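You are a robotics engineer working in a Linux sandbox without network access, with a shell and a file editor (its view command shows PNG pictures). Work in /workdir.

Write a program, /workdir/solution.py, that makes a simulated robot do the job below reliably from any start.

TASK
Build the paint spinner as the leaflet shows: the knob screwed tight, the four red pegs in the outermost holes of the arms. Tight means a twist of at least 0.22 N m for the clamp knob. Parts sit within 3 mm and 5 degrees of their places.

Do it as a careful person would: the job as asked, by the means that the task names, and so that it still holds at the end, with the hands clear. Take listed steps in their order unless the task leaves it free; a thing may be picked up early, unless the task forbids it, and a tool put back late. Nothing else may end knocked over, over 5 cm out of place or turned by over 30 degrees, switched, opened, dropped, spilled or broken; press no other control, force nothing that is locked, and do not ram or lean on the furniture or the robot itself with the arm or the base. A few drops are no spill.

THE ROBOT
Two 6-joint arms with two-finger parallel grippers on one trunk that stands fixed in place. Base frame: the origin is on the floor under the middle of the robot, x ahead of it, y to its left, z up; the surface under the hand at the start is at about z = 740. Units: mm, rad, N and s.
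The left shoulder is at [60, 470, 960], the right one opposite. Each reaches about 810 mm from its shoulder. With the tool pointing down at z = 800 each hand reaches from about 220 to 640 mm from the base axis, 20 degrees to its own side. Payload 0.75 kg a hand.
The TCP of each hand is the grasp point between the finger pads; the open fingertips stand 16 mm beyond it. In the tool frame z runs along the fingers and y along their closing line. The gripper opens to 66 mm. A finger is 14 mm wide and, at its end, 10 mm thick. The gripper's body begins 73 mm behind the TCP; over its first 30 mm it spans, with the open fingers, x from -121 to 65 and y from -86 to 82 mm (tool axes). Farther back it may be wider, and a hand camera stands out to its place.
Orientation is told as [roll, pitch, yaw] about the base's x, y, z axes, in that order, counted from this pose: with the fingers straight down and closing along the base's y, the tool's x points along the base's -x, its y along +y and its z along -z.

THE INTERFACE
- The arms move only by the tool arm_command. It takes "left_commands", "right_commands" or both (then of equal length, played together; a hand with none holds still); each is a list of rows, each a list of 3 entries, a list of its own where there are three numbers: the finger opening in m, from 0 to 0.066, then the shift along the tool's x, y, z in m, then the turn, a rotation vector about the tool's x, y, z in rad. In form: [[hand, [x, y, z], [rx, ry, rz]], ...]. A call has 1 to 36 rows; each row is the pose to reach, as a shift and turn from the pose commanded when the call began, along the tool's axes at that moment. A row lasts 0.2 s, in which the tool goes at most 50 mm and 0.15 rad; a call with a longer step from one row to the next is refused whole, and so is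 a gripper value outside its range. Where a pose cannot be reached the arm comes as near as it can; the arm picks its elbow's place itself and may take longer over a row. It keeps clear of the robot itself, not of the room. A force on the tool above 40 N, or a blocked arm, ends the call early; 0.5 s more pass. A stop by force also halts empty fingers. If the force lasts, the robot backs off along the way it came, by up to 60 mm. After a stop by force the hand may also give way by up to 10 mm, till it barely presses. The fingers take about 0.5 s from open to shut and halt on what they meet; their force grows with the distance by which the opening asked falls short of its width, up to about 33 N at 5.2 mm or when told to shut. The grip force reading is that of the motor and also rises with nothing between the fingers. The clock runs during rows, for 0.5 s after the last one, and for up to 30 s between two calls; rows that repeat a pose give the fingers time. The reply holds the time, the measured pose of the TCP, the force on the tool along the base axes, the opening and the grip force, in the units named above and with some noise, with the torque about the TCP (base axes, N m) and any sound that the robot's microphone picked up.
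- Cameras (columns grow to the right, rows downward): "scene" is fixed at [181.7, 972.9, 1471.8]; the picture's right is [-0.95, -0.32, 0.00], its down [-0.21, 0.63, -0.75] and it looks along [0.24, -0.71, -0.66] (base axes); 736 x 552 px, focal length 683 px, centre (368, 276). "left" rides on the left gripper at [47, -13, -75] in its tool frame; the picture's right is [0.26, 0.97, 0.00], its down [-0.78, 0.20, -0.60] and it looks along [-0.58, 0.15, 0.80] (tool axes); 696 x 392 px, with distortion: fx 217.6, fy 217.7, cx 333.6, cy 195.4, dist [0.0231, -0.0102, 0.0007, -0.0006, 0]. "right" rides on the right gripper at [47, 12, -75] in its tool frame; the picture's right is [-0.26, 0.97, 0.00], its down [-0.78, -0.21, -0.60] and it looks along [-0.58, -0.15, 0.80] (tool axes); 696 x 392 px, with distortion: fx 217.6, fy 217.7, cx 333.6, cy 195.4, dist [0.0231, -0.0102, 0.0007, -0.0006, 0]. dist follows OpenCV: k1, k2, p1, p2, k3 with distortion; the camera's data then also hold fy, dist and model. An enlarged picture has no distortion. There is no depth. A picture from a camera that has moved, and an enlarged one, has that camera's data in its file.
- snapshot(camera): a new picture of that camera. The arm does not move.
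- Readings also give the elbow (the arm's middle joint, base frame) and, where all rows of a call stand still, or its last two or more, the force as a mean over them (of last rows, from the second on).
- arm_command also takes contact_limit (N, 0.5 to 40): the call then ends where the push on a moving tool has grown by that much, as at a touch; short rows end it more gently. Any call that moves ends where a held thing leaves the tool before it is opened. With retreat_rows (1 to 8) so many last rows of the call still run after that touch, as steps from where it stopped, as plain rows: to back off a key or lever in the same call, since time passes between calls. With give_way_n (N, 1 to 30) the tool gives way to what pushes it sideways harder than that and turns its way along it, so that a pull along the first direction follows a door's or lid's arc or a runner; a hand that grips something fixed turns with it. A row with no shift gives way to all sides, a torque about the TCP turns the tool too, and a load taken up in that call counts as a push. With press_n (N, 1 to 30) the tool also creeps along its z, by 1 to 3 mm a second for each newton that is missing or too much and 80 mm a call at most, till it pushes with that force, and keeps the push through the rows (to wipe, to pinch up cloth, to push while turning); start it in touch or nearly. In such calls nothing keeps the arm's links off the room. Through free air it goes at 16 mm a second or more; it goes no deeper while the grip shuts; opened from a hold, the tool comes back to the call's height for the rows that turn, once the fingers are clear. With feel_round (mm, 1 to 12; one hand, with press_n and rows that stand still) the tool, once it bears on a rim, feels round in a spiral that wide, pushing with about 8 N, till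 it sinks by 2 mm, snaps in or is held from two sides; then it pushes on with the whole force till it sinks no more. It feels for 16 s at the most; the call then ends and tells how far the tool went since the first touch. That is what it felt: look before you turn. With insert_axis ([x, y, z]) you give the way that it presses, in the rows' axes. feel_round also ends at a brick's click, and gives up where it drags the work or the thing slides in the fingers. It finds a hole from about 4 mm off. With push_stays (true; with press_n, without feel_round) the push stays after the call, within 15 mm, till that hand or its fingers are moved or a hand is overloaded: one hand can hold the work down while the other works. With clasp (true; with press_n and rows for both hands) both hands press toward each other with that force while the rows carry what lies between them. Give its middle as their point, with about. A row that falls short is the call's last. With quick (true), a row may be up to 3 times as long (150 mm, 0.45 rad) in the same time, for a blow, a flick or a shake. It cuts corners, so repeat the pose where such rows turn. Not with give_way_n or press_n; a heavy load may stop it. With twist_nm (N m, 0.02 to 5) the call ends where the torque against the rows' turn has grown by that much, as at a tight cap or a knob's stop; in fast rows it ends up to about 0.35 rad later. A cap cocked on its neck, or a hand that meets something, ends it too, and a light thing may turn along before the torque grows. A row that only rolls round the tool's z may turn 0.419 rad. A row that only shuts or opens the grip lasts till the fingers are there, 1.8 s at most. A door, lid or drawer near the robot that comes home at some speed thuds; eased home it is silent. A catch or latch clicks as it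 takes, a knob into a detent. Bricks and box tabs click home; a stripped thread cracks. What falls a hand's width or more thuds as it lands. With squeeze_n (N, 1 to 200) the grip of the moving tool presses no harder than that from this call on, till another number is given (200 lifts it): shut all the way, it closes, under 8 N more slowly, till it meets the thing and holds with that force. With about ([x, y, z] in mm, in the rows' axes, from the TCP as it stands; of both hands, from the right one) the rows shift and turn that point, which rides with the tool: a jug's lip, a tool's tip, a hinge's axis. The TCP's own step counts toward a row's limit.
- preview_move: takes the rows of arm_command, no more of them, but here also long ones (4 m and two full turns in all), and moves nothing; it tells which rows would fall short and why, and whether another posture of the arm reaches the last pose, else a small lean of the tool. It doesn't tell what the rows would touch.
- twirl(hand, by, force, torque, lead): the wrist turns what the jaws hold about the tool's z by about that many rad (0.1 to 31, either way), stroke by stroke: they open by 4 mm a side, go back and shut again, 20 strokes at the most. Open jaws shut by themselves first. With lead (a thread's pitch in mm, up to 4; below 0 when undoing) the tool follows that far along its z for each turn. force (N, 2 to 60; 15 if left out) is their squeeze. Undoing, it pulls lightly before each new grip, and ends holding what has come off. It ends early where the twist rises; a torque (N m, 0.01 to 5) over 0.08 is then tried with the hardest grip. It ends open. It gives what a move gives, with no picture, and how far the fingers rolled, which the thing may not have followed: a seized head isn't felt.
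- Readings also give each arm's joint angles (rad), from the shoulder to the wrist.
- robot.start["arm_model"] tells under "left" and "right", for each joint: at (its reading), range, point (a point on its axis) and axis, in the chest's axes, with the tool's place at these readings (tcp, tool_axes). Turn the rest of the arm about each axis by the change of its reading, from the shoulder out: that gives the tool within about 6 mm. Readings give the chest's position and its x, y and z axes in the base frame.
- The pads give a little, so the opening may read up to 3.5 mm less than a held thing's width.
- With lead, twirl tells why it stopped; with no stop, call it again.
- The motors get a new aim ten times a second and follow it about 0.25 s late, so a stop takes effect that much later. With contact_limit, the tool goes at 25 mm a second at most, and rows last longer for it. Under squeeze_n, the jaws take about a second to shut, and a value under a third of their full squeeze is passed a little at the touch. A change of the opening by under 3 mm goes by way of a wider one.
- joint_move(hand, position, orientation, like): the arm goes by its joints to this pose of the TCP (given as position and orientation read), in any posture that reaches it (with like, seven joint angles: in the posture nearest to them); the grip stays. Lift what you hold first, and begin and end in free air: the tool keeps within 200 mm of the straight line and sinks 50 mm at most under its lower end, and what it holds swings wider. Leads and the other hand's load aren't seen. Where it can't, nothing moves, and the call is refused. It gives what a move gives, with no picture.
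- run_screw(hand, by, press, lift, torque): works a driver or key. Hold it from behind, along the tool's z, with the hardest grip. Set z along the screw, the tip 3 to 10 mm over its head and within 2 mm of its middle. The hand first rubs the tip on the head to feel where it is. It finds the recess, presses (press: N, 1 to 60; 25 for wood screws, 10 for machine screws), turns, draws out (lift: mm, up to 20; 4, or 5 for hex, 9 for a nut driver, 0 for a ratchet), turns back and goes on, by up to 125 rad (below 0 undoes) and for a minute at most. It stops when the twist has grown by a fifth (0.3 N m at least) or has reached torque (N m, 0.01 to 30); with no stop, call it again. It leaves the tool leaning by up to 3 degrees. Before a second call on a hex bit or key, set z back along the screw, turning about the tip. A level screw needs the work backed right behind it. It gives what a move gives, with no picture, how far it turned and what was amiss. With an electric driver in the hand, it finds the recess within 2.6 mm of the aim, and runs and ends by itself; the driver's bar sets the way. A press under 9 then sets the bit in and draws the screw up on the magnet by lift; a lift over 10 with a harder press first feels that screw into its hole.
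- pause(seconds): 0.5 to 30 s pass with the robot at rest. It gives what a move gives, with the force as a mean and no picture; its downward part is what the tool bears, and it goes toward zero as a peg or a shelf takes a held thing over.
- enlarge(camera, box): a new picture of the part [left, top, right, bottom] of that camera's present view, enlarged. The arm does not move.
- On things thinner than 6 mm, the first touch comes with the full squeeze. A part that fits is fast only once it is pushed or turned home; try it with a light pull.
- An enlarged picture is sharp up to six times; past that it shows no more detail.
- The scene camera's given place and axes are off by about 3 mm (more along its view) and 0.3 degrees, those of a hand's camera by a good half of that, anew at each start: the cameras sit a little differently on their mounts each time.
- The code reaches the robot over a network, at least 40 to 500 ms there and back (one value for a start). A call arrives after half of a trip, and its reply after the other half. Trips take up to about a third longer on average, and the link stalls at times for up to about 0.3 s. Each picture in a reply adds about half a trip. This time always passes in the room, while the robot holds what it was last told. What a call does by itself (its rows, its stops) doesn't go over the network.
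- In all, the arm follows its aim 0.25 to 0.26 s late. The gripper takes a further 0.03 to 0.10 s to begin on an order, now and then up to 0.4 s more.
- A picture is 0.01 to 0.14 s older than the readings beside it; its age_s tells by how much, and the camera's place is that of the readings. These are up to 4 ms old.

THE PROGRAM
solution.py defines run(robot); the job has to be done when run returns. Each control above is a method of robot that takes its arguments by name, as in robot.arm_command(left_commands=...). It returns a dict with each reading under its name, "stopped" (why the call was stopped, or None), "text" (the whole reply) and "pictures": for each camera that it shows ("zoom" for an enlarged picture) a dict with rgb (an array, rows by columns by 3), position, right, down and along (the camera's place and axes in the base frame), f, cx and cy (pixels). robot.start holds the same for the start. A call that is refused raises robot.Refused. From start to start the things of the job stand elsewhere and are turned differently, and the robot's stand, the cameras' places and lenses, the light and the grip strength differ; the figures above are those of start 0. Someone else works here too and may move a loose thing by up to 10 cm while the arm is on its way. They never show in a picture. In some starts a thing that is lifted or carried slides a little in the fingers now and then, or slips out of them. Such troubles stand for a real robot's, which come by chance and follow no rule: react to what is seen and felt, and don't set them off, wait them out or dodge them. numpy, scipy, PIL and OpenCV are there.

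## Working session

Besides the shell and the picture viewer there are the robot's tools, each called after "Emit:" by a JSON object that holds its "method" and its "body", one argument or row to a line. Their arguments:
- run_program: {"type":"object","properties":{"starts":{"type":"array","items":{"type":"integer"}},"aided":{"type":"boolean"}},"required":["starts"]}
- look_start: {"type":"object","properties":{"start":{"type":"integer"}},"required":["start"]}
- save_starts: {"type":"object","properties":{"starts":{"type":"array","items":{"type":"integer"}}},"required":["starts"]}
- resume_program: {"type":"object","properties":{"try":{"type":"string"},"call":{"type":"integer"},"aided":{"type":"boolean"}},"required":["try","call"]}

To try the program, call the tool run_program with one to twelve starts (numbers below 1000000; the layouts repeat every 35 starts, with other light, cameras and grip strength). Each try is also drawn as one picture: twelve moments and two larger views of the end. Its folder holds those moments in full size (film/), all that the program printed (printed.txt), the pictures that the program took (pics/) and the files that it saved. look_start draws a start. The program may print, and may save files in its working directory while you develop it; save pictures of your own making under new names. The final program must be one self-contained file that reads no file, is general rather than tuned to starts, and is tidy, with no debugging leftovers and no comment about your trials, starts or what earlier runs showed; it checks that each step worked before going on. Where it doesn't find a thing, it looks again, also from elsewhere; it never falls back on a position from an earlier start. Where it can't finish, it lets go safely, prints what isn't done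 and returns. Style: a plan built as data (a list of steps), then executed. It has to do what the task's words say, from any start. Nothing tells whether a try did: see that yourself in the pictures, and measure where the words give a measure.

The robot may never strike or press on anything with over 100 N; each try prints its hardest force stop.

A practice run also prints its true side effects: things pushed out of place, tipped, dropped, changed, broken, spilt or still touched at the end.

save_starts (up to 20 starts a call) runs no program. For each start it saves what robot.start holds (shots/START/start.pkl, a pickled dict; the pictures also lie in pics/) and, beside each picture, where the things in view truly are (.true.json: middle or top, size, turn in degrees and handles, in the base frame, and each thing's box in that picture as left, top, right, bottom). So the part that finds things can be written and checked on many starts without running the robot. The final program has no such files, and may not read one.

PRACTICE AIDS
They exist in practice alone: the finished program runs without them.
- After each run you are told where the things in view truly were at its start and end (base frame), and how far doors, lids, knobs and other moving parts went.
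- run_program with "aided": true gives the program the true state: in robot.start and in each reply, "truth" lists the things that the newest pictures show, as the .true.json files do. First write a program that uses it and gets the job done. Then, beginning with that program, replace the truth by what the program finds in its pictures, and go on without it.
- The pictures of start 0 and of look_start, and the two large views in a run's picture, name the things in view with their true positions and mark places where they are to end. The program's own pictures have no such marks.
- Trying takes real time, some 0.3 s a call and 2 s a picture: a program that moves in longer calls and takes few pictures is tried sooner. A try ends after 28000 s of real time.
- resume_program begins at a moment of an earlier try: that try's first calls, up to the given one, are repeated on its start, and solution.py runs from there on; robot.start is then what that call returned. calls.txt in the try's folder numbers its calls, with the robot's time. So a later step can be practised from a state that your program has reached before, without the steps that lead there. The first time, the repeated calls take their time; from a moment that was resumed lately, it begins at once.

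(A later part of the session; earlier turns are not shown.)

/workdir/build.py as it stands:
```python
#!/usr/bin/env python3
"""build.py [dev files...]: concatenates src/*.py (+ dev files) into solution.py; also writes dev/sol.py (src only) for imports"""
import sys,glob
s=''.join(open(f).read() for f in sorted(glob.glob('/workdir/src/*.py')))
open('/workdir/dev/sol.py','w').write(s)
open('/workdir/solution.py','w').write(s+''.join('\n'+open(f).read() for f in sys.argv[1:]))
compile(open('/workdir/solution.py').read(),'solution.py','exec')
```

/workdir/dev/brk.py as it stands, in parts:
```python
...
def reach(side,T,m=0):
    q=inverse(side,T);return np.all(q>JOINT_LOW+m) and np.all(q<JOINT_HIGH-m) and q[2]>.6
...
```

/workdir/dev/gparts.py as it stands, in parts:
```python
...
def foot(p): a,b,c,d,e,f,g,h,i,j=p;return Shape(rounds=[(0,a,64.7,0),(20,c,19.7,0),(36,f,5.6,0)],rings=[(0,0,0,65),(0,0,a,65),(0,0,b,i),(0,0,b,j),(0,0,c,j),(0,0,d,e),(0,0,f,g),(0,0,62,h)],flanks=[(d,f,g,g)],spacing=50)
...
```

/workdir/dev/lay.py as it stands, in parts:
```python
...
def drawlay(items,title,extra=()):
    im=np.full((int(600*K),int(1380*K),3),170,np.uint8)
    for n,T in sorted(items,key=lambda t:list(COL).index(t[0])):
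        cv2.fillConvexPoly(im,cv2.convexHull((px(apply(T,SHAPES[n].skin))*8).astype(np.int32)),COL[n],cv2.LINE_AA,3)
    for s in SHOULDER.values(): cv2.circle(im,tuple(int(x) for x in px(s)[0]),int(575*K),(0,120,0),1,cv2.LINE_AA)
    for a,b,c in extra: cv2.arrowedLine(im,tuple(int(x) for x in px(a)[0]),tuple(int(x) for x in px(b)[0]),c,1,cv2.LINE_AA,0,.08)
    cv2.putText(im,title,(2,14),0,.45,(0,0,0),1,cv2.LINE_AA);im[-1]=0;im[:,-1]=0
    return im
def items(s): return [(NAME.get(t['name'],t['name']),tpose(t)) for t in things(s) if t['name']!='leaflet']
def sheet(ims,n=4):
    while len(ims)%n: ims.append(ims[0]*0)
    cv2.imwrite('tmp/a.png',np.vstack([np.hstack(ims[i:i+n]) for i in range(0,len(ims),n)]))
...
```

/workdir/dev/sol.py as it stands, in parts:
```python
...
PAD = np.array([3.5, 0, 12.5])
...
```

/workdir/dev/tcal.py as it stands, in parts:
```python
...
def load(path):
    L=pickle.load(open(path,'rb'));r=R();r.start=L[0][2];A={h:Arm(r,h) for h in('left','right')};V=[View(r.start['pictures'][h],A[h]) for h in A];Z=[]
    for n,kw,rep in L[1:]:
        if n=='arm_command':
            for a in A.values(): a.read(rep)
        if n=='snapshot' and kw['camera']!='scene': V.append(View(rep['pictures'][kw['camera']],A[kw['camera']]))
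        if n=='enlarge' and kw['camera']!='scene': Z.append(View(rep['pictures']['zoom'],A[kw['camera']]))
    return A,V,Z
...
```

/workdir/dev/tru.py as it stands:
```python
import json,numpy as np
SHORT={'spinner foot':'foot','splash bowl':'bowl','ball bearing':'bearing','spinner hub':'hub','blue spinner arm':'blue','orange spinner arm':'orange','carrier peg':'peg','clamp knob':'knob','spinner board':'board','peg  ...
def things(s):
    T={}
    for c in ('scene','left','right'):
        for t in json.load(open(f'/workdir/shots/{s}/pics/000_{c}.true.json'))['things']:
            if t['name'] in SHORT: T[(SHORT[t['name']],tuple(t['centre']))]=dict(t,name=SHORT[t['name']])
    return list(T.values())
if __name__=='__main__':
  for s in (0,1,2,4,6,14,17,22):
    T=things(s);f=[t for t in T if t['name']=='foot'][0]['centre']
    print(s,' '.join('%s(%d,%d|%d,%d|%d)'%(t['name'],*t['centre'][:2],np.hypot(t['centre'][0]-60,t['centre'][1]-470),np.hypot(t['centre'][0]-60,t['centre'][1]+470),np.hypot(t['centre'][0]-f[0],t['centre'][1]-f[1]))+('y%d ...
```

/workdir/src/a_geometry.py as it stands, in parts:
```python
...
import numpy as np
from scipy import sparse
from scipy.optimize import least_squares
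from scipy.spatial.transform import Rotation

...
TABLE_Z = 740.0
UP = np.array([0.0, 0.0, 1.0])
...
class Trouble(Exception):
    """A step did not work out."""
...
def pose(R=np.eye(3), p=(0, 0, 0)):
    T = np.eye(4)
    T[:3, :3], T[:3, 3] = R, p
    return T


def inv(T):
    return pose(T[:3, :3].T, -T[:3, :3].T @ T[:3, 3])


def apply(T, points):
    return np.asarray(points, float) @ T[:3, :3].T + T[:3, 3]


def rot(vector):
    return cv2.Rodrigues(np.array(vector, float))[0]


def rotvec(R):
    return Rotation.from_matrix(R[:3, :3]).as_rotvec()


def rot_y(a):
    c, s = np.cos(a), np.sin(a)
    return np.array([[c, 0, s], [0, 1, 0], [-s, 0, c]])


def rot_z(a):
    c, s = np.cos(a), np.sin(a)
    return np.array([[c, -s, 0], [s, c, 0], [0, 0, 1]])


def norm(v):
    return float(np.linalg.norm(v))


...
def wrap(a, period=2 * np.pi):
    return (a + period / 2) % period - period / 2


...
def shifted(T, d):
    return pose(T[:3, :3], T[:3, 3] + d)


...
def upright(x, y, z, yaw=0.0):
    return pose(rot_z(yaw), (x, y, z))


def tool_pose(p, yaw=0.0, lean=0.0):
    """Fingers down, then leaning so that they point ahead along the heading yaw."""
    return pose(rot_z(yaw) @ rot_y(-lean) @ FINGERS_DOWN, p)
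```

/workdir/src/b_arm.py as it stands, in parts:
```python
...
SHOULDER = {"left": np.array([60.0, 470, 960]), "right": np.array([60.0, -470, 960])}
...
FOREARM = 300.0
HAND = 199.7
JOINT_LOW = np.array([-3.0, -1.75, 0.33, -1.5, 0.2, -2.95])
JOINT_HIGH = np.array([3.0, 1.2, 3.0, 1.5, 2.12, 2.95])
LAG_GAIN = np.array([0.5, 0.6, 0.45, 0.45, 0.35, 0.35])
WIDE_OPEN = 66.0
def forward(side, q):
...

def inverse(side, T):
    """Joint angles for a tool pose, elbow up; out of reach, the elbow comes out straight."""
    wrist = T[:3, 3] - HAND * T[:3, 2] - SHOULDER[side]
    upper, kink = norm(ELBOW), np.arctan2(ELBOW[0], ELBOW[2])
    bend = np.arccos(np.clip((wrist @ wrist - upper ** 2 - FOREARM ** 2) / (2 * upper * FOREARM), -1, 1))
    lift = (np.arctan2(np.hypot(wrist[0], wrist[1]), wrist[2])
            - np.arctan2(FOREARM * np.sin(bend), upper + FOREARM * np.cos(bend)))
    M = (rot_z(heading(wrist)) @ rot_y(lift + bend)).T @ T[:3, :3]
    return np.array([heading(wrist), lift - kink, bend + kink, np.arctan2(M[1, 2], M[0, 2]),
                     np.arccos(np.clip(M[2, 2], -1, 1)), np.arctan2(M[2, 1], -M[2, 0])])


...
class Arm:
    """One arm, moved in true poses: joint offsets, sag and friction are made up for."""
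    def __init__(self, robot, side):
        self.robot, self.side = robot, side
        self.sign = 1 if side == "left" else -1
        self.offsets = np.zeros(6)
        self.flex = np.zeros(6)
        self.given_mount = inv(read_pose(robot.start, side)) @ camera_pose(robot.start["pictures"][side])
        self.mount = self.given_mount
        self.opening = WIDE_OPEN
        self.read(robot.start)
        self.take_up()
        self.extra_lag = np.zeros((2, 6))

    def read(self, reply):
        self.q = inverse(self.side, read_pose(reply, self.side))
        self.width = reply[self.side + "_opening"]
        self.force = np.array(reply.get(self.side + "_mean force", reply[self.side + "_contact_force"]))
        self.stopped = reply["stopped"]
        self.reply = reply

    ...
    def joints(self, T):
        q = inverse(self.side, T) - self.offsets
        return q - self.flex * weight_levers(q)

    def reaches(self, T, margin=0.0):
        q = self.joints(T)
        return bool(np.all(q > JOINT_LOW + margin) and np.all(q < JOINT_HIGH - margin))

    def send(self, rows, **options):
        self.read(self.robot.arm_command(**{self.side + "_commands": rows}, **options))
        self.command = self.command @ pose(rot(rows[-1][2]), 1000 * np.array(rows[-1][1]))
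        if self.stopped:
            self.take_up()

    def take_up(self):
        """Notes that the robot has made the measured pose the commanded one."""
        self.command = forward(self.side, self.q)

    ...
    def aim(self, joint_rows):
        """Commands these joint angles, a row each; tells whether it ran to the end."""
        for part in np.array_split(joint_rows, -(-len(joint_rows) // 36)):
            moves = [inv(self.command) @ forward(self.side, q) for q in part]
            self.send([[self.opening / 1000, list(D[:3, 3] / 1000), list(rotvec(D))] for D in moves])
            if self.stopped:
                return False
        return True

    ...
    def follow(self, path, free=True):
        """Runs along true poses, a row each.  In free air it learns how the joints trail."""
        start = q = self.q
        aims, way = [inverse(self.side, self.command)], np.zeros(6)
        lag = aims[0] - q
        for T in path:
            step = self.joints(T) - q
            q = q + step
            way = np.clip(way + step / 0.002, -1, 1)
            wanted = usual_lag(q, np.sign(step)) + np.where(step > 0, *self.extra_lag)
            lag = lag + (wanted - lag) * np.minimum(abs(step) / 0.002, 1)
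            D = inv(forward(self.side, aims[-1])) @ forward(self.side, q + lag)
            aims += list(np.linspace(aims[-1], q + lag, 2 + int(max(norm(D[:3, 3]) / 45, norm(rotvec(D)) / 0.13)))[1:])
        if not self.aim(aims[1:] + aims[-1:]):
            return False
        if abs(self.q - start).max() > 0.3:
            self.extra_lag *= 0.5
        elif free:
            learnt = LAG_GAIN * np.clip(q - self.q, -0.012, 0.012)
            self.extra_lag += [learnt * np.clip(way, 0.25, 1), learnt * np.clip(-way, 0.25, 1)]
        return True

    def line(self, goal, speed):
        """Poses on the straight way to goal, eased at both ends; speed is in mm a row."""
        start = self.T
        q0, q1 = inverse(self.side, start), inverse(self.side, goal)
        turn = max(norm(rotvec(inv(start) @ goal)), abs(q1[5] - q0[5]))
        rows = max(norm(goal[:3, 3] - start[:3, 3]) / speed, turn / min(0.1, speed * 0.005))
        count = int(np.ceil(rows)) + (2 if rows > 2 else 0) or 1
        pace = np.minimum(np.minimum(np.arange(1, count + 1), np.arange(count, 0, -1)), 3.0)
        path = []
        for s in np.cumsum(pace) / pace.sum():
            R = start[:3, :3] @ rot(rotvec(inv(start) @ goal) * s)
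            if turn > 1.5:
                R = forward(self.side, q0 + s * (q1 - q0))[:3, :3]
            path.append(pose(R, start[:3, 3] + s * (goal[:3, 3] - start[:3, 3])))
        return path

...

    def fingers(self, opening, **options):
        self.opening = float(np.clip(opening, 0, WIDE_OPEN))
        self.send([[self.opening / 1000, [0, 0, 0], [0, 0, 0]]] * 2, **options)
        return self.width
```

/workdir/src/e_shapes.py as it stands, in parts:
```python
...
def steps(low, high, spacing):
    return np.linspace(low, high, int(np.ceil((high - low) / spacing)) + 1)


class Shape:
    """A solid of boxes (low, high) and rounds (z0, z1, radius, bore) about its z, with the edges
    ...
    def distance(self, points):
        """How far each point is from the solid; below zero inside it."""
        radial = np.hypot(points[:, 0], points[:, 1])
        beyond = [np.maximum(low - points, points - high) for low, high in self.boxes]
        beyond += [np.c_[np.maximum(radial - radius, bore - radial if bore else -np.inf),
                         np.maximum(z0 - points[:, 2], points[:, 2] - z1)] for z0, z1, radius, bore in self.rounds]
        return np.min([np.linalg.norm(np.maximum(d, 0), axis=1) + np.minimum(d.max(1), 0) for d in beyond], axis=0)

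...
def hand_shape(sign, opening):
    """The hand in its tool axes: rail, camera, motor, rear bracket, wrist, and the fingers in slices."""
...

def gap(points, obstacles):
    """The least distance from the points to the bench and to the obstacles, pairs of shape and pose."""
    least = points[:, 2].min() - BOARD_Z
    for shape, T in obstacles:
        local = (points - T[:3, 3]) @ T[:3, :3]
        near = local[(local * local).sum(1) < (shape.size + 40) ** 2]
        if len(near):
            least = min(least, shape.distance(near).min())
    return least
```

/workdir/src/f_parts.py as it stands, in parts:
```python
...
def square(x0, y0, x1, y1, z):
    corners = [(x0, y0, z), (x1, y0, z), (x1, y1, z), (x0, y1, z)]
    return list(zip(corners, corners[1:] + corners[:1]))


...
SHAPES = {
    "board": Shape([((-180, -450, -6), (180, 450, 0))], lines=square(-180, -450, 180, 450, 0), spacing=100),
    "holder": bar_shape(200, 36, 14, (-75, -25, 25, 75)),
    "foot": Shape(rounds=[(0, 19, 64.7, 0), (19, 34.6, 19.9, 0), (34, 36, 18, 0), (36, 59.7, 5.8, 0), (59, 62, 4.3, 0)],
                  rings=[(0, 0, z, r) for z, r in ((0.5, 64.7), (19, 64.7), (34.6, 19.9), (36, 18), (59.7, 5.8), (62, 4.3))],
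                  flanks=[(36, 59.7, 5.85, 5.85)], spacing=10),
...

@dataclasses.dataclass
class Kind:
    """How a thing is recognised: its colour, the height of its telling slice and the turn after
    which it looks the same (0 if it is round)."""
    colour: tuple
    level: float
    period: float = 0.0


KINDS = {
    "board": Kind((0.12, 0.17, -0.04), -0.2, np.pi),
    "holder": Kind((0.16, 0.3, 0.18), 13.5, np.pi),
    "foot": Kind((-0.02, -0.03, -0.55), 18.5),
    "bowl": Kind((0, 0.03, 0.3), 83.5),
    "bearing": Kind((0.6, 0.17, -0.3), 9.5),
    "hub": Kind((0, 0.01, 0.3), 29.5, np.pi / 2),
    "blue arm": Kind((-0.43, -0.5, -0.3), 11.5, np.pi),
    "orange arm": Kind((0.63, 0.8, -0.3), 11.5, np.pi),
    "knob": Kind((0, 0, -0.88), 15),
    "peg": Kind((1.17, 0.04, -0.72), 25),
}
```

View /workdir/tmp/a.png

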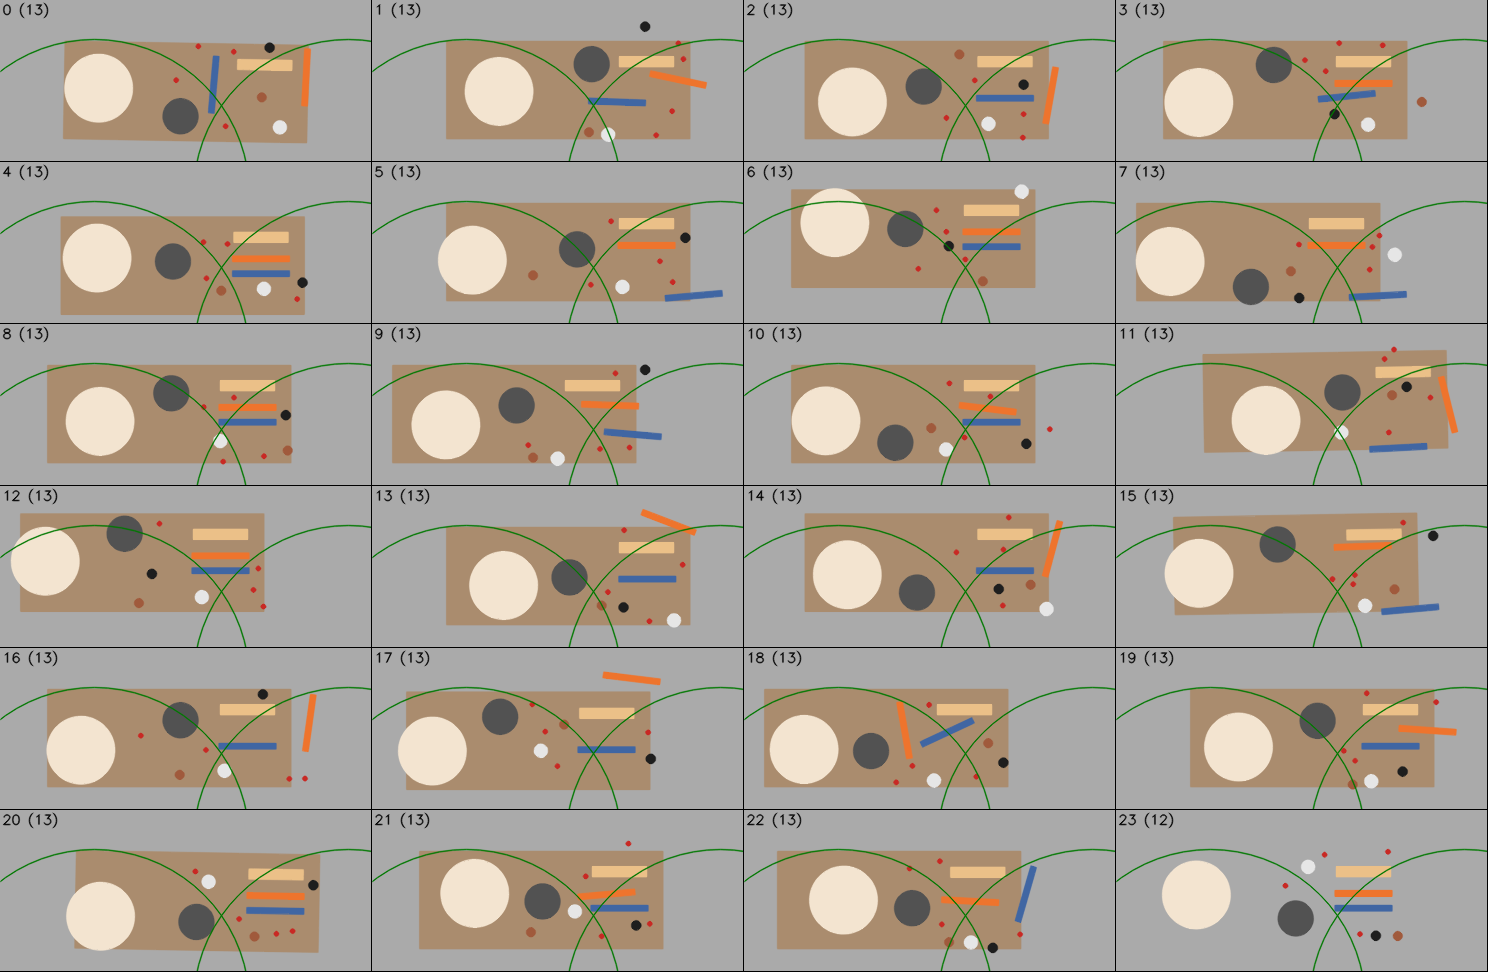

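```bash
cd /workdir
python3 - <<'E'
import sys;sys.path.insert(0,'dev')
from tru import things
import numpy as np
for s in range(24):
    T=things(s);g=lambda n:[t for t in T if t['name']==n]
    b=g('board');l=g('leaflet');h=g('holder')
    if b and l: print(s,'board',b[0]['centre'][:2],b[0]['yaw'],'leaflet',np.round(np.array(l[0]['centre'])-b[0]['centre'],1),l[0]['size'],l[0]['yaw'],l[0]['tilt'],l[0]['foot_top_z'],'holder',np.round(np.array(h[0]['centre'])-b[0]['centre'],1)[:2],h[0]['yaw'])
import json
print({t['name'] for s in range(24) for c in('scene','left','right') for t in json.load(open(f'shots/{s}/pics/000_{c}.true.json'))['things']})
print(g('leaflet'))
E
```

```text
0 board [441.0, 133.0] -91.0 leaflet [306.  -6. 130.] [420.0, 193.0, 265.0] -89.0 0 [740.0, 1005.0] holder [ 100. -292.] -91.0
1 board [448.0, 95.0] -90.0 leaflet [297.   0. 130.] [420.0, 193.0, 265.0] -90.0 0 [740.0, 1005.0] holder [ 105. -290.] -90.0
4 board [398.0, 145.0] -90.0 leaflet [297.   0. 130.] [420.0, 193.0, 265.0] -90.0 0 [740.0, 1005.0] holder [ 105. -290.] -90.0
7 board [448.0, 295.0] -90.0 leaflet [297.   0. 130.] [420.0, 193.0, 265.0] -90.0 0 [740.0, 1005.0] holder [ 105. -290.] -90.0
13 board [448.0, 95.0] -90.0 leaflet [297.   3. 130.] [420.0, 193.0, 265.0] -89.0 0 [740.0, 1005.0] holder [ 105. -290.] -90.0
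15 board [493.0, 155.0] -89.0 leaflet [302. -10. 130.] [420.0, 193.0, 265.0] -90.0 0 [740.0, 1005.0] holder [ 109. -289.] -89.0
17 board [438.0, 243.0] -90.0 leaflet [301. -13. 130.] [420.0, 193.0, 265.0] -89.0 0 [740.0, 1005.0] holder [ 102. -291.] -90.0
18 board [448.0, 295.0] -90.0 leaflet [296.  -6. 130.] [420.0, 193.0, 265.0] -90.0 0 [740.0, 1005.0] holder [ 105. -290.] -90.0
21 board [448.0, 195.0] -90.0 leaflet [297.   0. 130.] [420.0, 193.0, 265.0] -90.0 0 [740.0, 1005.0] holder [ 105. -290.] -90.0
{'spinner board', 'spinner hub', 'teal t-shirt', 'spinner foot', 'blue spinner arm', 'peg holder', 'ball bearing', 'splash bowl', 'carrier peg', 'spinner leaflet', 'clamp knob', 'orange spinner arm'}
[]
```

```bash
cd /workdir && python3 - <<'E'
import re
def sub(f,a,b,n=1):
    s=open(f).read();assert a in s,(f,a);open(f,'w').write(s.replace(a,b,n))
sub('src/a_geometry.py',"from scipy import sparse\nfrom scipy.optimize import least_squares\n","from scipy.spatial import ConvexHull\n")
sub('src/a_geometry.py','''def tool_pose(p,''','''def turned_like(T, grip, like, period):
    """T @ grip, with T first turned about its own z (freely, or by whole periods) to come nearest to like."""
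    M = T[:3, :3].T @ like[:3, :3] @ grip[:3, :3].T
    yaw = np.arctan2(M[1, 0] - M[0, 1], M[0, 0] + M[1, 1])
    return T @ pose(rot_z(yaw - wrap(yaw, period) if period else yaw)) @ grip


def tool_pose(p,''')
sub('src/b_arm.py','def inverse(side, T):','def inverse(side, T, least_bend=0.0):')
sub('src/b_arm.py','''    bend = np.arccos(np.clip((wrist @ wrist - upper ** 2 - FOREARM ** 2) / (2 * upper * FOREARM), -1, 1))
''','''    bend = np.arccos(np.clip((wrist @ wrist - upper ** 2 - FOREARM ** 2) / (2 * upper * FOREARM), -1, np.cos(least_bend)))
''')
sub('src/b_arm.py','q = inverse(self.side, T) - self.offsets','q = inverse(self.side, T, 0.12) - self.offsets')
sub('src/b_arm.py','''    def reaches(self, T, margin=0.0):
        q = self.joints(T)
        return bool(np.all(q > JOINT_LOW + margin) and np.all(q < JOINT_HIGH - margin))
''','''    def strain(self, T):
        """How awkward a tool pose is, by the stretch of the elbow and the twist of the wrist; inf out of reach."""
        q = self.joints(T)
        if np.any(q < JOINT_LOW) or np.any(q > JOINT_HIGH):
            return np.inf
        return (max(0.0, 0.8 - q[2]) / 0.25) ** 2 + (q[3] / 1.5) ** 2 + (q[5] / 3.2) ** 4
''')
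sub('src/b_arm.py','JOINT_LOW = np.array([-3.0, -1.75, 0.33, -1.5, 0.2, -2.95])','JOINT_LOW = np.array([-3.0, -1.75, 0.36, -1.5, 0.2, -2.8])')
sub('src/b_arm.py','JOINT_HIGH = np.array([3.0, 1.2, 3.0, 1.5, 2.12, 2.95])','JOINT_HIGH = np.array([3.0, 1.2, 3.0, 1.5, 2.1, 2.8])')
sub('src/b_arm.py','''        self.opening = WIDE_OPEN
        self.read''','''        self.opening = WIDE_OPEN
        self.partner = None
        self.read''')
sub('src/b_arm.py','''        if self.stopped:
            self.take_up()

''','''        self.partner.read(self.reply)
        if self.stopped:
            self.take_up()
            self.partner.take_up()

''')
sub('src/b_arm.py','''        """Commands these joint angles, a row each; tells whether it ran to the end."""''','''        """Commands these joint angles, a row each."""''')
sub('src/b_arm.py','''            if self.stopped:
                return False
        return True
''','''            if self.stopped:
                raise Trouble(f"the {self.side} hand was stopped: {self.stopped}")
''')
sub('src/b_arm.py','''        if not self.aim(aims[1:] + aims[-1:]):
            return False
''','''        self.aim(aims[1:] + aims[-1:])
''')
sub('src/b_arm.py','''learnt * np.clip(-way, 0.25, 1)]
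        return True
''','''learnt * np.clip(-way, 0.25, 1)]
''')
s=open('src/b_arm.py').read()
a=s.index('    def line(self');b=s.index('    def fingers')
s=s[:a]+'''    def line(self, start, goal, speed):
        """Poses on the straight way from start to goal, eased at both ends; speed is in mm a row."""
        q0, q1 = inverse(self.side, start), inverse(self.side, goal)
        turn = max(norm(rotvec(inv(start) @ goal)), abs(q1[5] - q0[5]))
        rows = max(norm(goal[:3, 3] - start[:3, 3]) / speed, turn / min(0.12, speed * 0.006))
        count = int(np.ceil(rows)) + (2 if rows > 2 else 0) or 1
        pace = np.minimum(np.minimum(np.arange(1, count + 1), np.arange(count, 0, -1)), 3.0)
        path = []
        for s in np.cumsum(pace) / pace.sum():
            R = start[:3, :3] @ rot(rotvec(inv(start) @ goal) * s)
            if turn > 1.5:
                R = forward(self.side, q0 + s * (q1 - q0))[:3, :3]
            path.append(pose(R, start[:3, 3] + s * (goal[:3, 3] - start[:3, 3])))
        return path

    def move(self, goal, speed=30.0, free=True):
        self.follow(self.line(self.T, goal, speed), free)

    def settle(self, goal, within=0.7, tries=5, speed=8.0):
        """Moves to goal and corrects till the readings agree with it."""
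        for _ in range(tries):
            self.move(goal, speed)
            if norm(self.T[:3, 3] - goal[:3, 3]) < within:
                break

'''+s[b:]
open('src/b_arm.py','w').write(s)

s=open('src/e_shapes.py').read()
a=s.index('def gap(points')
s=s[:a]+'''def plan_gap(points, cloud):
    """How far each point lies outside the outline of a cloud of points, seen from above."""
    sides = ConvexHull(cloud[:, :2]).equations
    return (points[..., :2] @ sides[:, :2].T + sides[:, 2]).max(-1)
'''
open('src/e_shapes.py','w').write(s)

s=open('src/f_parts.py').read()
s=s.replace('''    "holder": bar_shape''','''    "leaflet": Shape([((0, -210, -30), (328, 210, 0))], lines=square(0, -210, 328, 210, 0), spacing=100),
    "holder": bar_shape''')
s+='''

@dataclasses.dataclass
class Hold:
    """How a part is gripped: its width between the fingers, the height of the pads over its
    bottom, and their places across it and, for a bar, along it."""
    width: float
    height: float
    across: float = 0.0
    along: tuple = (0.0,)


BAR_HOLD = Hold(20, 5.5, along=(-80, -55, -30, 30, 55, 80))
HOLDS = {"foot": Hold(40, 25), "bowl": Hold(3, 57.5, across=123.5), "bearing": Hold(32, 5.5), "hub": Hold(48, 19),
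         "blue arm": BAR_HOLD, "orange arm": BAR_HOLD, "knob": Hold(34, 8), "peg": Hold(16, 22.5)}


@dataclasses.dataclass(eq=False)
class Thing:
    """Something on the bench; loose if it may be moved about."""
    name: str
    T: np.ndarray
    loose: bool = False

    @property
    def shape(self):
        return SHAPES[self.name]

    @property
    def at(self):
        return self.T[:3, 3]

    @property
    def skin(self):
        return apply(self.T, self.shape.skin)

    def gap(self, points):
        """The least distance from the points to the thing, as far as they are near it."""
        local = (points - self.at) @ self.T[:3, :3]
        near = local[(local * local).sum(1) < (self.shape.size + 30) ** 2]
        return self.shape.distance(near).min() if len(near) else 30.0
'''
open('src/f_parts.py','w').write(s)
E
cat > src/j_planner.py <<'E'


# ---------------------------------------------------------------- choosing grips and places

LEANS = (0.0, 0.15, 0.3, 0.45, 0.58, 0.68, 0.76)
MOVE_COST = 1.5
HANDOVER = np.array([400.0, -35.0])


@dataclasses.dataclass(frozen=True)
class Grip:
    """Which arm holds a part, where along it, and how far the fingers lean about their closing line."""
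    arm: Arm
    name: str
    along: float
    lean: float

    def on_part(self, roll=0.0):
        """The tool's pose in the part's axes."""
        hold = HOLDS[self.name]
        height = max(hold.height, 2 + 3.5 * np.cos(self.lean) + 5.4 * abs(np.sin(self.lean)) + 18 * abs(roll))
        return upright(self.along, hold.across, height) @ pose(rot((roll, 0, 0))) @ tool_pose((0, 0, 0), 0, self.lean) @ pose(p=-PAD)

    @property
    def opening(self):
        return min(HOLDS[self.name].width + 18, WIDE_OPEN)

    @property
    def cost(self):
        return (self.lean / 0.65) ** 2 + max(0.0, abs(self.along) - 30) / 35


@dataclasses.dataclass
class Reach:
    """A way to have a hand on a part that stands at T, with the loose things that are in its way."""
    cost: float = np.inf
    grip: Grip = None
    T: np.ndarray = None
    tool: np.ndarray = None
    blockers: tuple = ()


def grips(name, arms):
    leans = sorted({way * lean for lean in LEANS for way in (-1, 1) if way * lean > -0.4 or len(HOLDS[name].along) > 1})
    return [Grip(arm, name, along, lean) for arm in arms for along in HOLDS[name].along for lean in leans]


def symmetry(name):
    """The turn after which a part can be gripped in the same way; 0 if any will do."""
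    return np.pi if len(HOLDS[name].along) > 1 else 0.0


def hand_points(arm, tool, opening):
    return apply(tool, hand_shape(arm.sign, round(opening)).skin)


def crowding(points, things):
    """The cost of being at these points among the things, and the loose ones that would have to go."""
    if points[:, 2].min() < TABLE_Z + 0.5:
        return np.inf, ()
    cost, blockers = 0.0, ()
    for thing in things:
        room = thing.gap(points)
        if thing.name == "board":
            cost += np.inf if room < -1 else 0.0
        elif room < 2.5:
            cost, blockers = cost + (2 * MOVE_COST if thing.loose else np.inf), blockers + (thing,)
        else:
            cost += max(0.0, 1 - room / 14) ** 2
    return cost, blockers


def cheapest(T, offers, things, picking=False):
    """The cheapest way to have a hand on a part at T; offers gives the grips and what each costs otherwise."""
    ways = []
    for grip, cost in offers.items():
        period = symmetry(grip.name)
        for roll in (0.0, -0.12, 0.12, -0.24, 0.24) if period and picking else (0.0,):
            on_part = grip.on_part(roll)
            for yaw in np.arange(0, 2 * np.pi - 0.01, period or np.pi / 12):
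                tool = T @ pose(rot_z(yaw)) @ on_part
                ways.append(Reach(cost + 10 * abs(roll) + grip.arm.strain(tool), grip, T, tool))
    best = Reach()
    for way in sorted(ways, key=lambda way: way.cost):
        if way.cost >= best.cost:
            break
        points = hand_points(way.grip.arm, way.tool, way.grip.opening)
        cost, way.blockers = crowding(np.vstack([points, points[::3] + 25 * UP]), things)
        way.cost += cost
        best = min(best, way, key=lambda way: way.cost)
    return best


def costs(reaches):
    return {grip: reach.cost for grip, reach in reaches.items()}


def seatings(name, goals, arms, things):
    """For each grip that can hold a part steadily at one of its goals, the best way to do so."""
    found = {}
    for grip in grips(name, arms):
        best = min((cheapest(goal, {grip: grip.cost}, things) for goal in goals), key=lambda way: way.cost)
        if best.cost < 3.5:
            found[grip] = best
    return found


def free_spots(thing, board, clouds):
    """Poses in which a part can stand on the board, clear of the clouds of points, and the room round each."""
    period, edge = symmetry(thing.name), 45 if thing.name == "bowl" else 15
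    grid = itertools.product(steps(-165, 165, 22), steps(-435, 435, 22), np.arange(0, period, np.pi / 12) if period else [0])
    spots = np.array([board.T @ upright(x, y, 0, yaw) for x, y, yaw in grid])
    half = thing.shape.skin[:, 1].max()
    spine = np.outer(steps(-95, 95, 20) if period else [0.0], (1, 0, 0))
    points = np.einsum("nab,kb->nka", spots[:, :3, :3], spine) + spots[:, None, :3, 3]
    room = np.min([plan_gap(points, cloud).min(1) for cloud in clouds], axis=0) - half
    inside = -plan_gap(points * (1 if not period else 0.6) + spots[:, None, :3, 3] * (0.4 if period else 0), board.skin).max(1)
    good = (room > 12) & (inside > min(edge + half, 45))
    return spots[good], room[good]


def stopover(thing, onward, arms, things, keep_out=(), shun=None):
    """The cheapest way to pick a part up and stand it where one of the onward grips can take it."""
    board = next(other for other in things if other.name == "board")
    spots, room = free_spots(thing, board, [other.skin for other in things if other is not board] + list(keep_out))
    xy = spots[:, :2, 3]
    guess = np.maximum(0, 1 - room / 50) + np.linalg.norm(xy - thing.at[:2], axis=1) / 600
    if shun is not None:
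        guess += 1.5 * np.maximum(0, 1 - np.linalg.norm(xy - shun, axis=1) / 200)

    def stretch(arm, lean):
        return (np.maximum(0, np.linalg.norm(xy - SHOULDER[arm.side][:2], axis=1) - 200 * np.sin(lean) - 560) / 25) ** 2

    later = np.min([cost + stretch(grip.arm, abs(grip.lean)) for grip, cost in onward.items()], axis=0)
    best = (np.inf, Reach(), Reach())
    for arm in arms:
        pick = cheapest(thing.T, {grip: grip.cost for grip in grips(thing.name, [arm])}, things, True)
        if pick.grip:
            bound = pick.cost + guess + later + stretch(arm, abs(pick.grip.lean))
            tried = 0
            for k in np.argsort(bound):
                if bound[k] > best[0] - 0.15 or tried > (12 if best[0] < np.inf else 60):
                    break
                put = cheapest(spots[k], {pick.grip: 0.0}, things)
                if put.grip and not put.blockers:
                    tried += 1
                    cost = pick.cost + guess[k] + put.cost + cheapest(spots[k], onward, things).cost
                    best = min(best, (cost, pick, put), key=lambda option: option[0])
    return best


def choose_site(foot, builder, things):
    """Where the foot should stand for the work, and the loose things in the way of getting it there."""
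    board = next(other for other in things if other.name == "board")
    grid = [(x, y, 0) for x in steps(-110, 110, 15) for y in steps(-380, 380, 15)]
    sites = np.vstack([foot.at, apply(board.T, grid)])
    slide = np.linalg.norm(sites - foot.at, axis=1)
    near, far = (np.linalg.norm(sites[:, :2] - SHOULDER[arm.side][:2], axis=1) for arm in (builder, builder.partner))
    cost = (0.8 * (slide > 0) + slide / 400 + (np.maximum(0, near - 520) / 45) ** 2 + (np.maximum(0, far - 770) / 45) ** 2
            + (np.maximum(0, 240 - np.linalg.norm(sites[:, :2] - HANDOVER * (1, builder.sign), axis=1)) / 45) ** 2)
    track = foot.at + np.linspace(0, 1, 12)[:, None, None] * (sites - foot.at)
    in_way = {}
    for thing in things:
        if thing is not board:
            in_way[thing] = (plan_gap(track, thing.skin).min(0) < 76) & (slide > 0)
            if thing.name != "bowl":
                in_way[thing] |= plan_gap(sites, thing.skin) < (150 if thing.loose else 140)
            cost += np.where(in_way[thing], 0.6 * MOVE_COST if thing.loose else np.inf, 0)
    best = cost.argmin()
    return upright(*sites[best][:2], foot.at[2]), [thing for thing in in_way if in_way[thing][best]]
E
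cat > dev/tplan.py <<'E'
import sys;sys.path.insert(0,'dev')
from lay import *
import pickle,time
np.set_printoptions(precision=0,suppress=True,linewidth=200)
class R:pass
def world(s):
    r=R();r.start=pickle.load(open(f'shots/{s}/start.pkl','rb'));A=[Arm(r,h) for h in('left','right')];A[0].partner,A[1].partner=A[1],A[0]
    W=[Thing(n,T,n not in('board','holder')) for n,T in items(s)]
    if not any(t.name=='board' for t in W): W.append(Thing('board',upright(*([t for t in W if t.name=='holder'][0].at[:2]-(105,-290)),746)))
    b=[t for t in W if t.name=='board'][0];W.append(Thing('leaflet',b.T@pose(rot_y(-.941),(200,-3,-6))))
    for t in W:
        if t.name!='board' and t.name!='leaflet' and plan_gap(t.skin,b.skin).min()<-3 and t.at[2]<746: t.T[2,3]=746
    return A,W
def fmt(r): return '%s%d/%.2f(%.1f)'%(r.grip.arm.side[0],r.grip.along,r.grip.lean,r.cost) if r.grip else 'NONE'
def sim(s):
    A,W=world(s);g=lambda n:[t for t in W if t.name==n][0];but=lambda *x:[t for t in W if t not in x];foot=g('foot');log=[];arrows=[]
    first=[(t.name,t.T.copy()) for t in W if t.name!='leaflet']
    site,blockers=choose_site(foot,A[0],but(foot));ghost=Thing('bowl',shifted(site,UP*22));track=np.vstack([foot.skin,apply(site,foot.shape.skin)])
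    def aside(t,keep,depth=0):
        c,pick,put=stopover(t,{gr:gr.cost for gr in grips(t.name,A[:1]) if abs(gr.lean)<.35 and abs(gr.along)<40},A,but(t)+([ghost] if ghost and t.name!='bowl' else []),keep,HANDOVER)
        if not pick.grip: log.append('FAIL aside '+t.name);return False
        if pick.blockers and depth<2:
            for b in pick.blockers: aside(b,keep+[hand_points(pick.grip.arm,pick.tool,pick.grip.opening)],depth+1)
            return aside(t,keep,depth+1)
        log.append('aside %s %s>%s'%(t.name,fmt(pick),fmt(put)));arrows.append((t.at.copy(),put.T[:3,3],(0,0,255)));t.T=put.T;return True
    for t in W:
        if t.loose and t.name not in('foot','bowl') and t not in blockers and plan_gap(site[None,:3,3],t.skin)[0]<260:
            fixed=[o for o in but(t,foot) if not o.loose]+[ghost]
            if cheapest(t.T,{gr:gr.cost for gr in grips(t.name,A)},fixed,True).cost>2.5: blockers.append(t)
    for t in sorted(blockers,key=lambda t:-t.shape.size): aside(t,[track])
    if norm(site[:3,3]-foot.at)>1:
        p=cheapest(foot.T,{gr:gr.cost for gr in grips('foot',A[:1])},but(foot));log.append('slide %d %s'%(norm(site[:3,3]-foot.at),fmt(p)));arrows.append((foot.at.copy(),site[:3,3],(255,0,0)))
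    foot.T=site;foot.loose=False
    plan=[('bowl','foot',0,22,[0]),('bearing','foot',0,36,[0]),('hub','foot',0,40,[0]),('blue arm','hub',0,30,[0,np.pi/2]),('orange arm','blue arm',0,0,[np.pi/2]),('knob','hub',0,42,[0])]+[('peg',n,x,1,[0]) for n in('blue arm','orange arm') for x in(-92,92)]
    for name,on,x,z,yaws in plan:
        for attempt in range(5):
            P=g(on);goals=[P.T@upright(x,0,z,y) for y in yaws];cand=[t for t in W if t.name==name and t.loose]
            S=seatings(name,goals,A,[t for t in but(P) if t not in cand]+([P] if name in('bowl','bearing','hub') else []))
            if not S: log.append('FAIL seat '+name);break
            pick,t=min(((cheapest(t.T,costs(S),but(t),True),t) for t in cand),key=lambda o:o[0].cost)
            put=S.get(pick.grip);final=True
            if pick.cost>min(costs(S).values())+MOVE_COST:
                t2=t if pick.grip else min(cand,key=lambda t:norm(t.at-goals[0][:3,3]))
                c,p2,q2=stopover(t2,costs(S),A,but(t2))
                if c+MOVE_COST<pick.cost: pick,put,t,final=p2,q2,t2,False
            if not pick.grip: log.append('FAIL pick '+name);break
            if pick.blockers:
                for b in pick.blockers: aside(b,[hand_points(pick.grip.arm,pick.tool,pick.grip.opening)])
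                continue
            log.append('%s%s %s>%s'%('' if final else 'stage ',name.split()[0],fmt(pick),fmt(put)))
            if not final: arrows.append((t.at.copy(),put.T[:3,3],(0,255,255)))
            t.T=put.T
            if final:
                t.loose=False;ghost=None
                if name=='hub': t.T=t.T@pose(rot_z(s*.4))
                break
        else: log.append('FAIL loop '+name)
    return log,drawlay(first,str(s),arrows+[(site[:3,3]+(0,5,0),site[:3,3],(0,255,0))])
if __name__=='__main__':
    ims=[]
    for s in map(int,sys.argv[1:]):
        t=time.time();log,im=sim(s);ims.append(im);print(s,len(log),'%.0fs'%(time.time()-t),'; '.join(log),flush=True)
    sheet(ims)
E
python3 build.py && timeout 550 python3 dev/tplan.py 0 1 2 3
```

```text
0 16 15s slide 66 l0/-0.00(0.0); bowl l0/-0.00(0.0)>l0/-0.00(0.0); stage bearing r0/-0.00(0.0)>r0/-0.00(0.0); bearing l0/0.30(1.1)>l0/0.30(1.1); stage hub r0/-0.00(0.0)>r0/-0.00(0.0); hub l0/0.30(0.2)>l0/0.30(0.2); blue l30/0.30(0.3)>l30/0.30(0.3); stage orange r30/-0.00(0.0)>r30/-0.00(0.0); orange l-30/0.15(0.5)>l-30/0.15(0.5); stage knob r0/0.30(0.2)>r0/0.30(0.0); knob l0/-0.00(0.5)>l0/-0.00(0.5); peg l0/-0.00(0.0)>l0/-0.00(0.0); peg l0/-0.30(0.4)>l0/-0.30(0.4); peg l0/0.45(0.6)>l0/0.45(0.6); stage peg r0/0.58(0.8)>r0/0.58(0.0); peg l0/0.15(0.1)>l0/0.15(0.1)
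1 18 14s aside bowl l0/-0.00(0.0)>l0/-0.00(0.0); slide 179 l0/0.45(0.5); bowl l0/-0.00(0.0)>l0/-0.00(0.0); bearing l0/-0.00(0.8)>l0/-0.00(0.8); hub l0/-0.00(0.0)>l0/-0.00(0.0); blue l-30/0.30(0.3)>l-30/0.30(0.3); stage orange r-30/-0.00(0.0)>r-30/-0.00(0.0); orange l-30/0.15(0.5)>l-30/0.15(0.5); stage knob r0/0.58(0.8)>r0/0.58(0.0); knob l0/-0.00(0.5)>l0/-0.00(0.5); stage peg r0/-0.00(0.0)>r0/-0.00(0.0); peg l0/0.15(0.1)>l0/0.15(0.1); stage peg r0/-0.00(0.0)>r0/-0.00(0.0); peg l0/-0.00(0.0)>l0/-0.00(0.0); stage peg r0/0.15(0.1)>r0/0.15(0.0); peg l0/0.15(0.1)>l0/0.15(0.1); stage peg r0/-0.00(0.0)>r0/-0.00(0.0); peg l0/-0.00(0.0)>l0/-0.00(0.0)
2 15 19s slide 41 l0/-0.00(0.0); bowl l0/-0.00(0.0)>l0/-0.00(0.0); stage bearing r0/0.76(1.5)>r0/0.76(0.4); bearing l0/-0.00(0.8)>l0/-0.00(0.8); hub l0/0.15(0.2)>l0/0.15(0.1); stage blue r30/-0.00(0.0)>r30/-0.00(0.0); blue l-30/-0.00(0.0)>l-30/-0.00(0.0); stage orange r30/-0.00(0.0)>r30/-0.00(0.0); orange l-30/0.15(0.5)>l-30/0.15(0.5); stage knob r0/-0.00(0.0)>r0/-0.00(0.0); knob l0/-0.00(0.5)>l0/-0.00(0.5); peg l0/0.15(0.2)>l0/0.15(0.1); peg l0/0.45(1.0)>l0/0.45(1.0); peg l0/0.68(1.5)>l0/0.68(1.5); peg r0/0.58(1.9)>r0/0.58(1.4)
3 13 13s slide 144 l0/-0.00(0.0); bowl l0/-0.00(0.0)>l0/-0.00(0.0); stage bearing r0/-0.00(0.0)>r0/-0.00(0.0); bearing l0/-0.00(0.8)>l0/-0.00(0.8); hub l0/0.30(0.2)>l0/0.30(0.2); blue l-30/0.15(0.1)>l-30/0.15(0.1); orange l-55/0.45(1.9)>l-55/0.45(1.5); knob l0/-0.00(0.5)>l0/-0.00(0.5); peg l0/0.30(0.2)>l0/0.30(0.2); peg l0/0.15(0.6)>l0/0.15(0.1); stage peg r0/0.76(1.6)>r0/0.76(0.2); peg l0/-0.00(0.3)>l0/-0.00(0.1); peg r0/0.58(1.4)>r0/0.58(1.4)
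```

```bash
cd /workdir && sed -i "s/'; '.join(log),flush=True/'; '.join(l for l in log if l.startswith(('FAIL','aside','slide')) or max(map(float,re.findall(r'\\\\(([0-9.]+)\\\\)',l)))>1.7),flush=True/; s/^import pickle,time/import pickle,time,re/" dev/tplan.py && (OMP_NUM_THREADS=1 timeout 570 python3 dev/tplan.py 4 5 6 7 8 9 10 11 12 13 > tmp/p1.txt 2>&1 & OMP_NUM_THREADS=1 timeout 570 python3 dev/tplan.py 14 15 16 17 18 19 20 21 22 23 > tmp/p2.txt 2>&1; wait); cat tmp/p1.txt tmp/p2.txt
```

```text
4 14 19s slide 31 l0/-0.00(0.0); orange l30/-0.68(2.1)>l30/-0.68(1.6)
5 18 21s FAIL aside bearing; slide 129 l0/-0.00(0.0); FAIL pick bearing
6 16 32s FAIL aside peg; slide 131 l0/-0.00(0.0); FAIL pick peg
7 14 12s aside bearing l0/0.30(0.7)>l0/0.30(0.0)
8 14 20s slide 117 l0/-0.00(0.0); peg l0/0.15(2.0)>l0/0.15(0.1)
9 13 18s FAIL aside peg; slide 37 l0/-0.00(0.0); FAIL pick peg; FAIL pick peg
10 14 15s aside bearing l0/0.45(1.1)>l0/0.45(0.2)
11 19 19s aside bowl l0/-0.00(0.0)>l0/-0.00(0.0); slide 212 l0/0.45(0.6)
12 14 16s FAIL aside knob; FAIL aside bearing; slide 233 l0/-0.00(0.0); FAIL pick bearing; FAIL pick knob
13 15 17s slide 80 l0/-0.00(0.0)
14 15 23s blue r-30/0.58(1.8)>r-30/0.58(1.4); knob l0/0.58(2.0)>l0/0.58(1.9)
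15 16 21s aside orange arm r80/0.58(4.0)>r80/0.58(0.3); slide 99 l0/-0.00(0.0)
16 14 21s FAIL aside peg; slide 37 l0/-0.00(0.0); FAIL pick peg; FAIL pick peg; FAIL pick peg
17 14 19s FAIL aside hub; FAIL aside peg; slide 221 l0/-0.00(0.0); FAIL pick hub; FAIL seat orange arm; FAIL pick peg; FAIL seat peg
18 14 25s aside orange arm l30/-0.15(0.1)>l30/-0.15(0.1); FAIL aside peg; FAIL aside peg; slide 78 l0/-0.00(0.0); bearing l0/0.45(1.8)>l0/0.45(1.8); knob l0/0.45(1.9)>l0/0.45(1.6); FAIL pick peg; FAIL pick peg
19 15 19s slide 105 l0/0.15(0.1); peg r0/0.58(1.8)>r0/0.58(1.6)
20 15 25s slide 101 l0/-0.00(0.0)
21 14 14s FAIL aside bearing; slide 106 l0/-0.00(0.0); FAIL pick bearing; knob l0/0.58(2.0)>l0/0.58(1.9)
22 13 13s slide 97 l0/-0.00(0.0)
23 12 12s slide 52 l0/-0.00(0.0)
```

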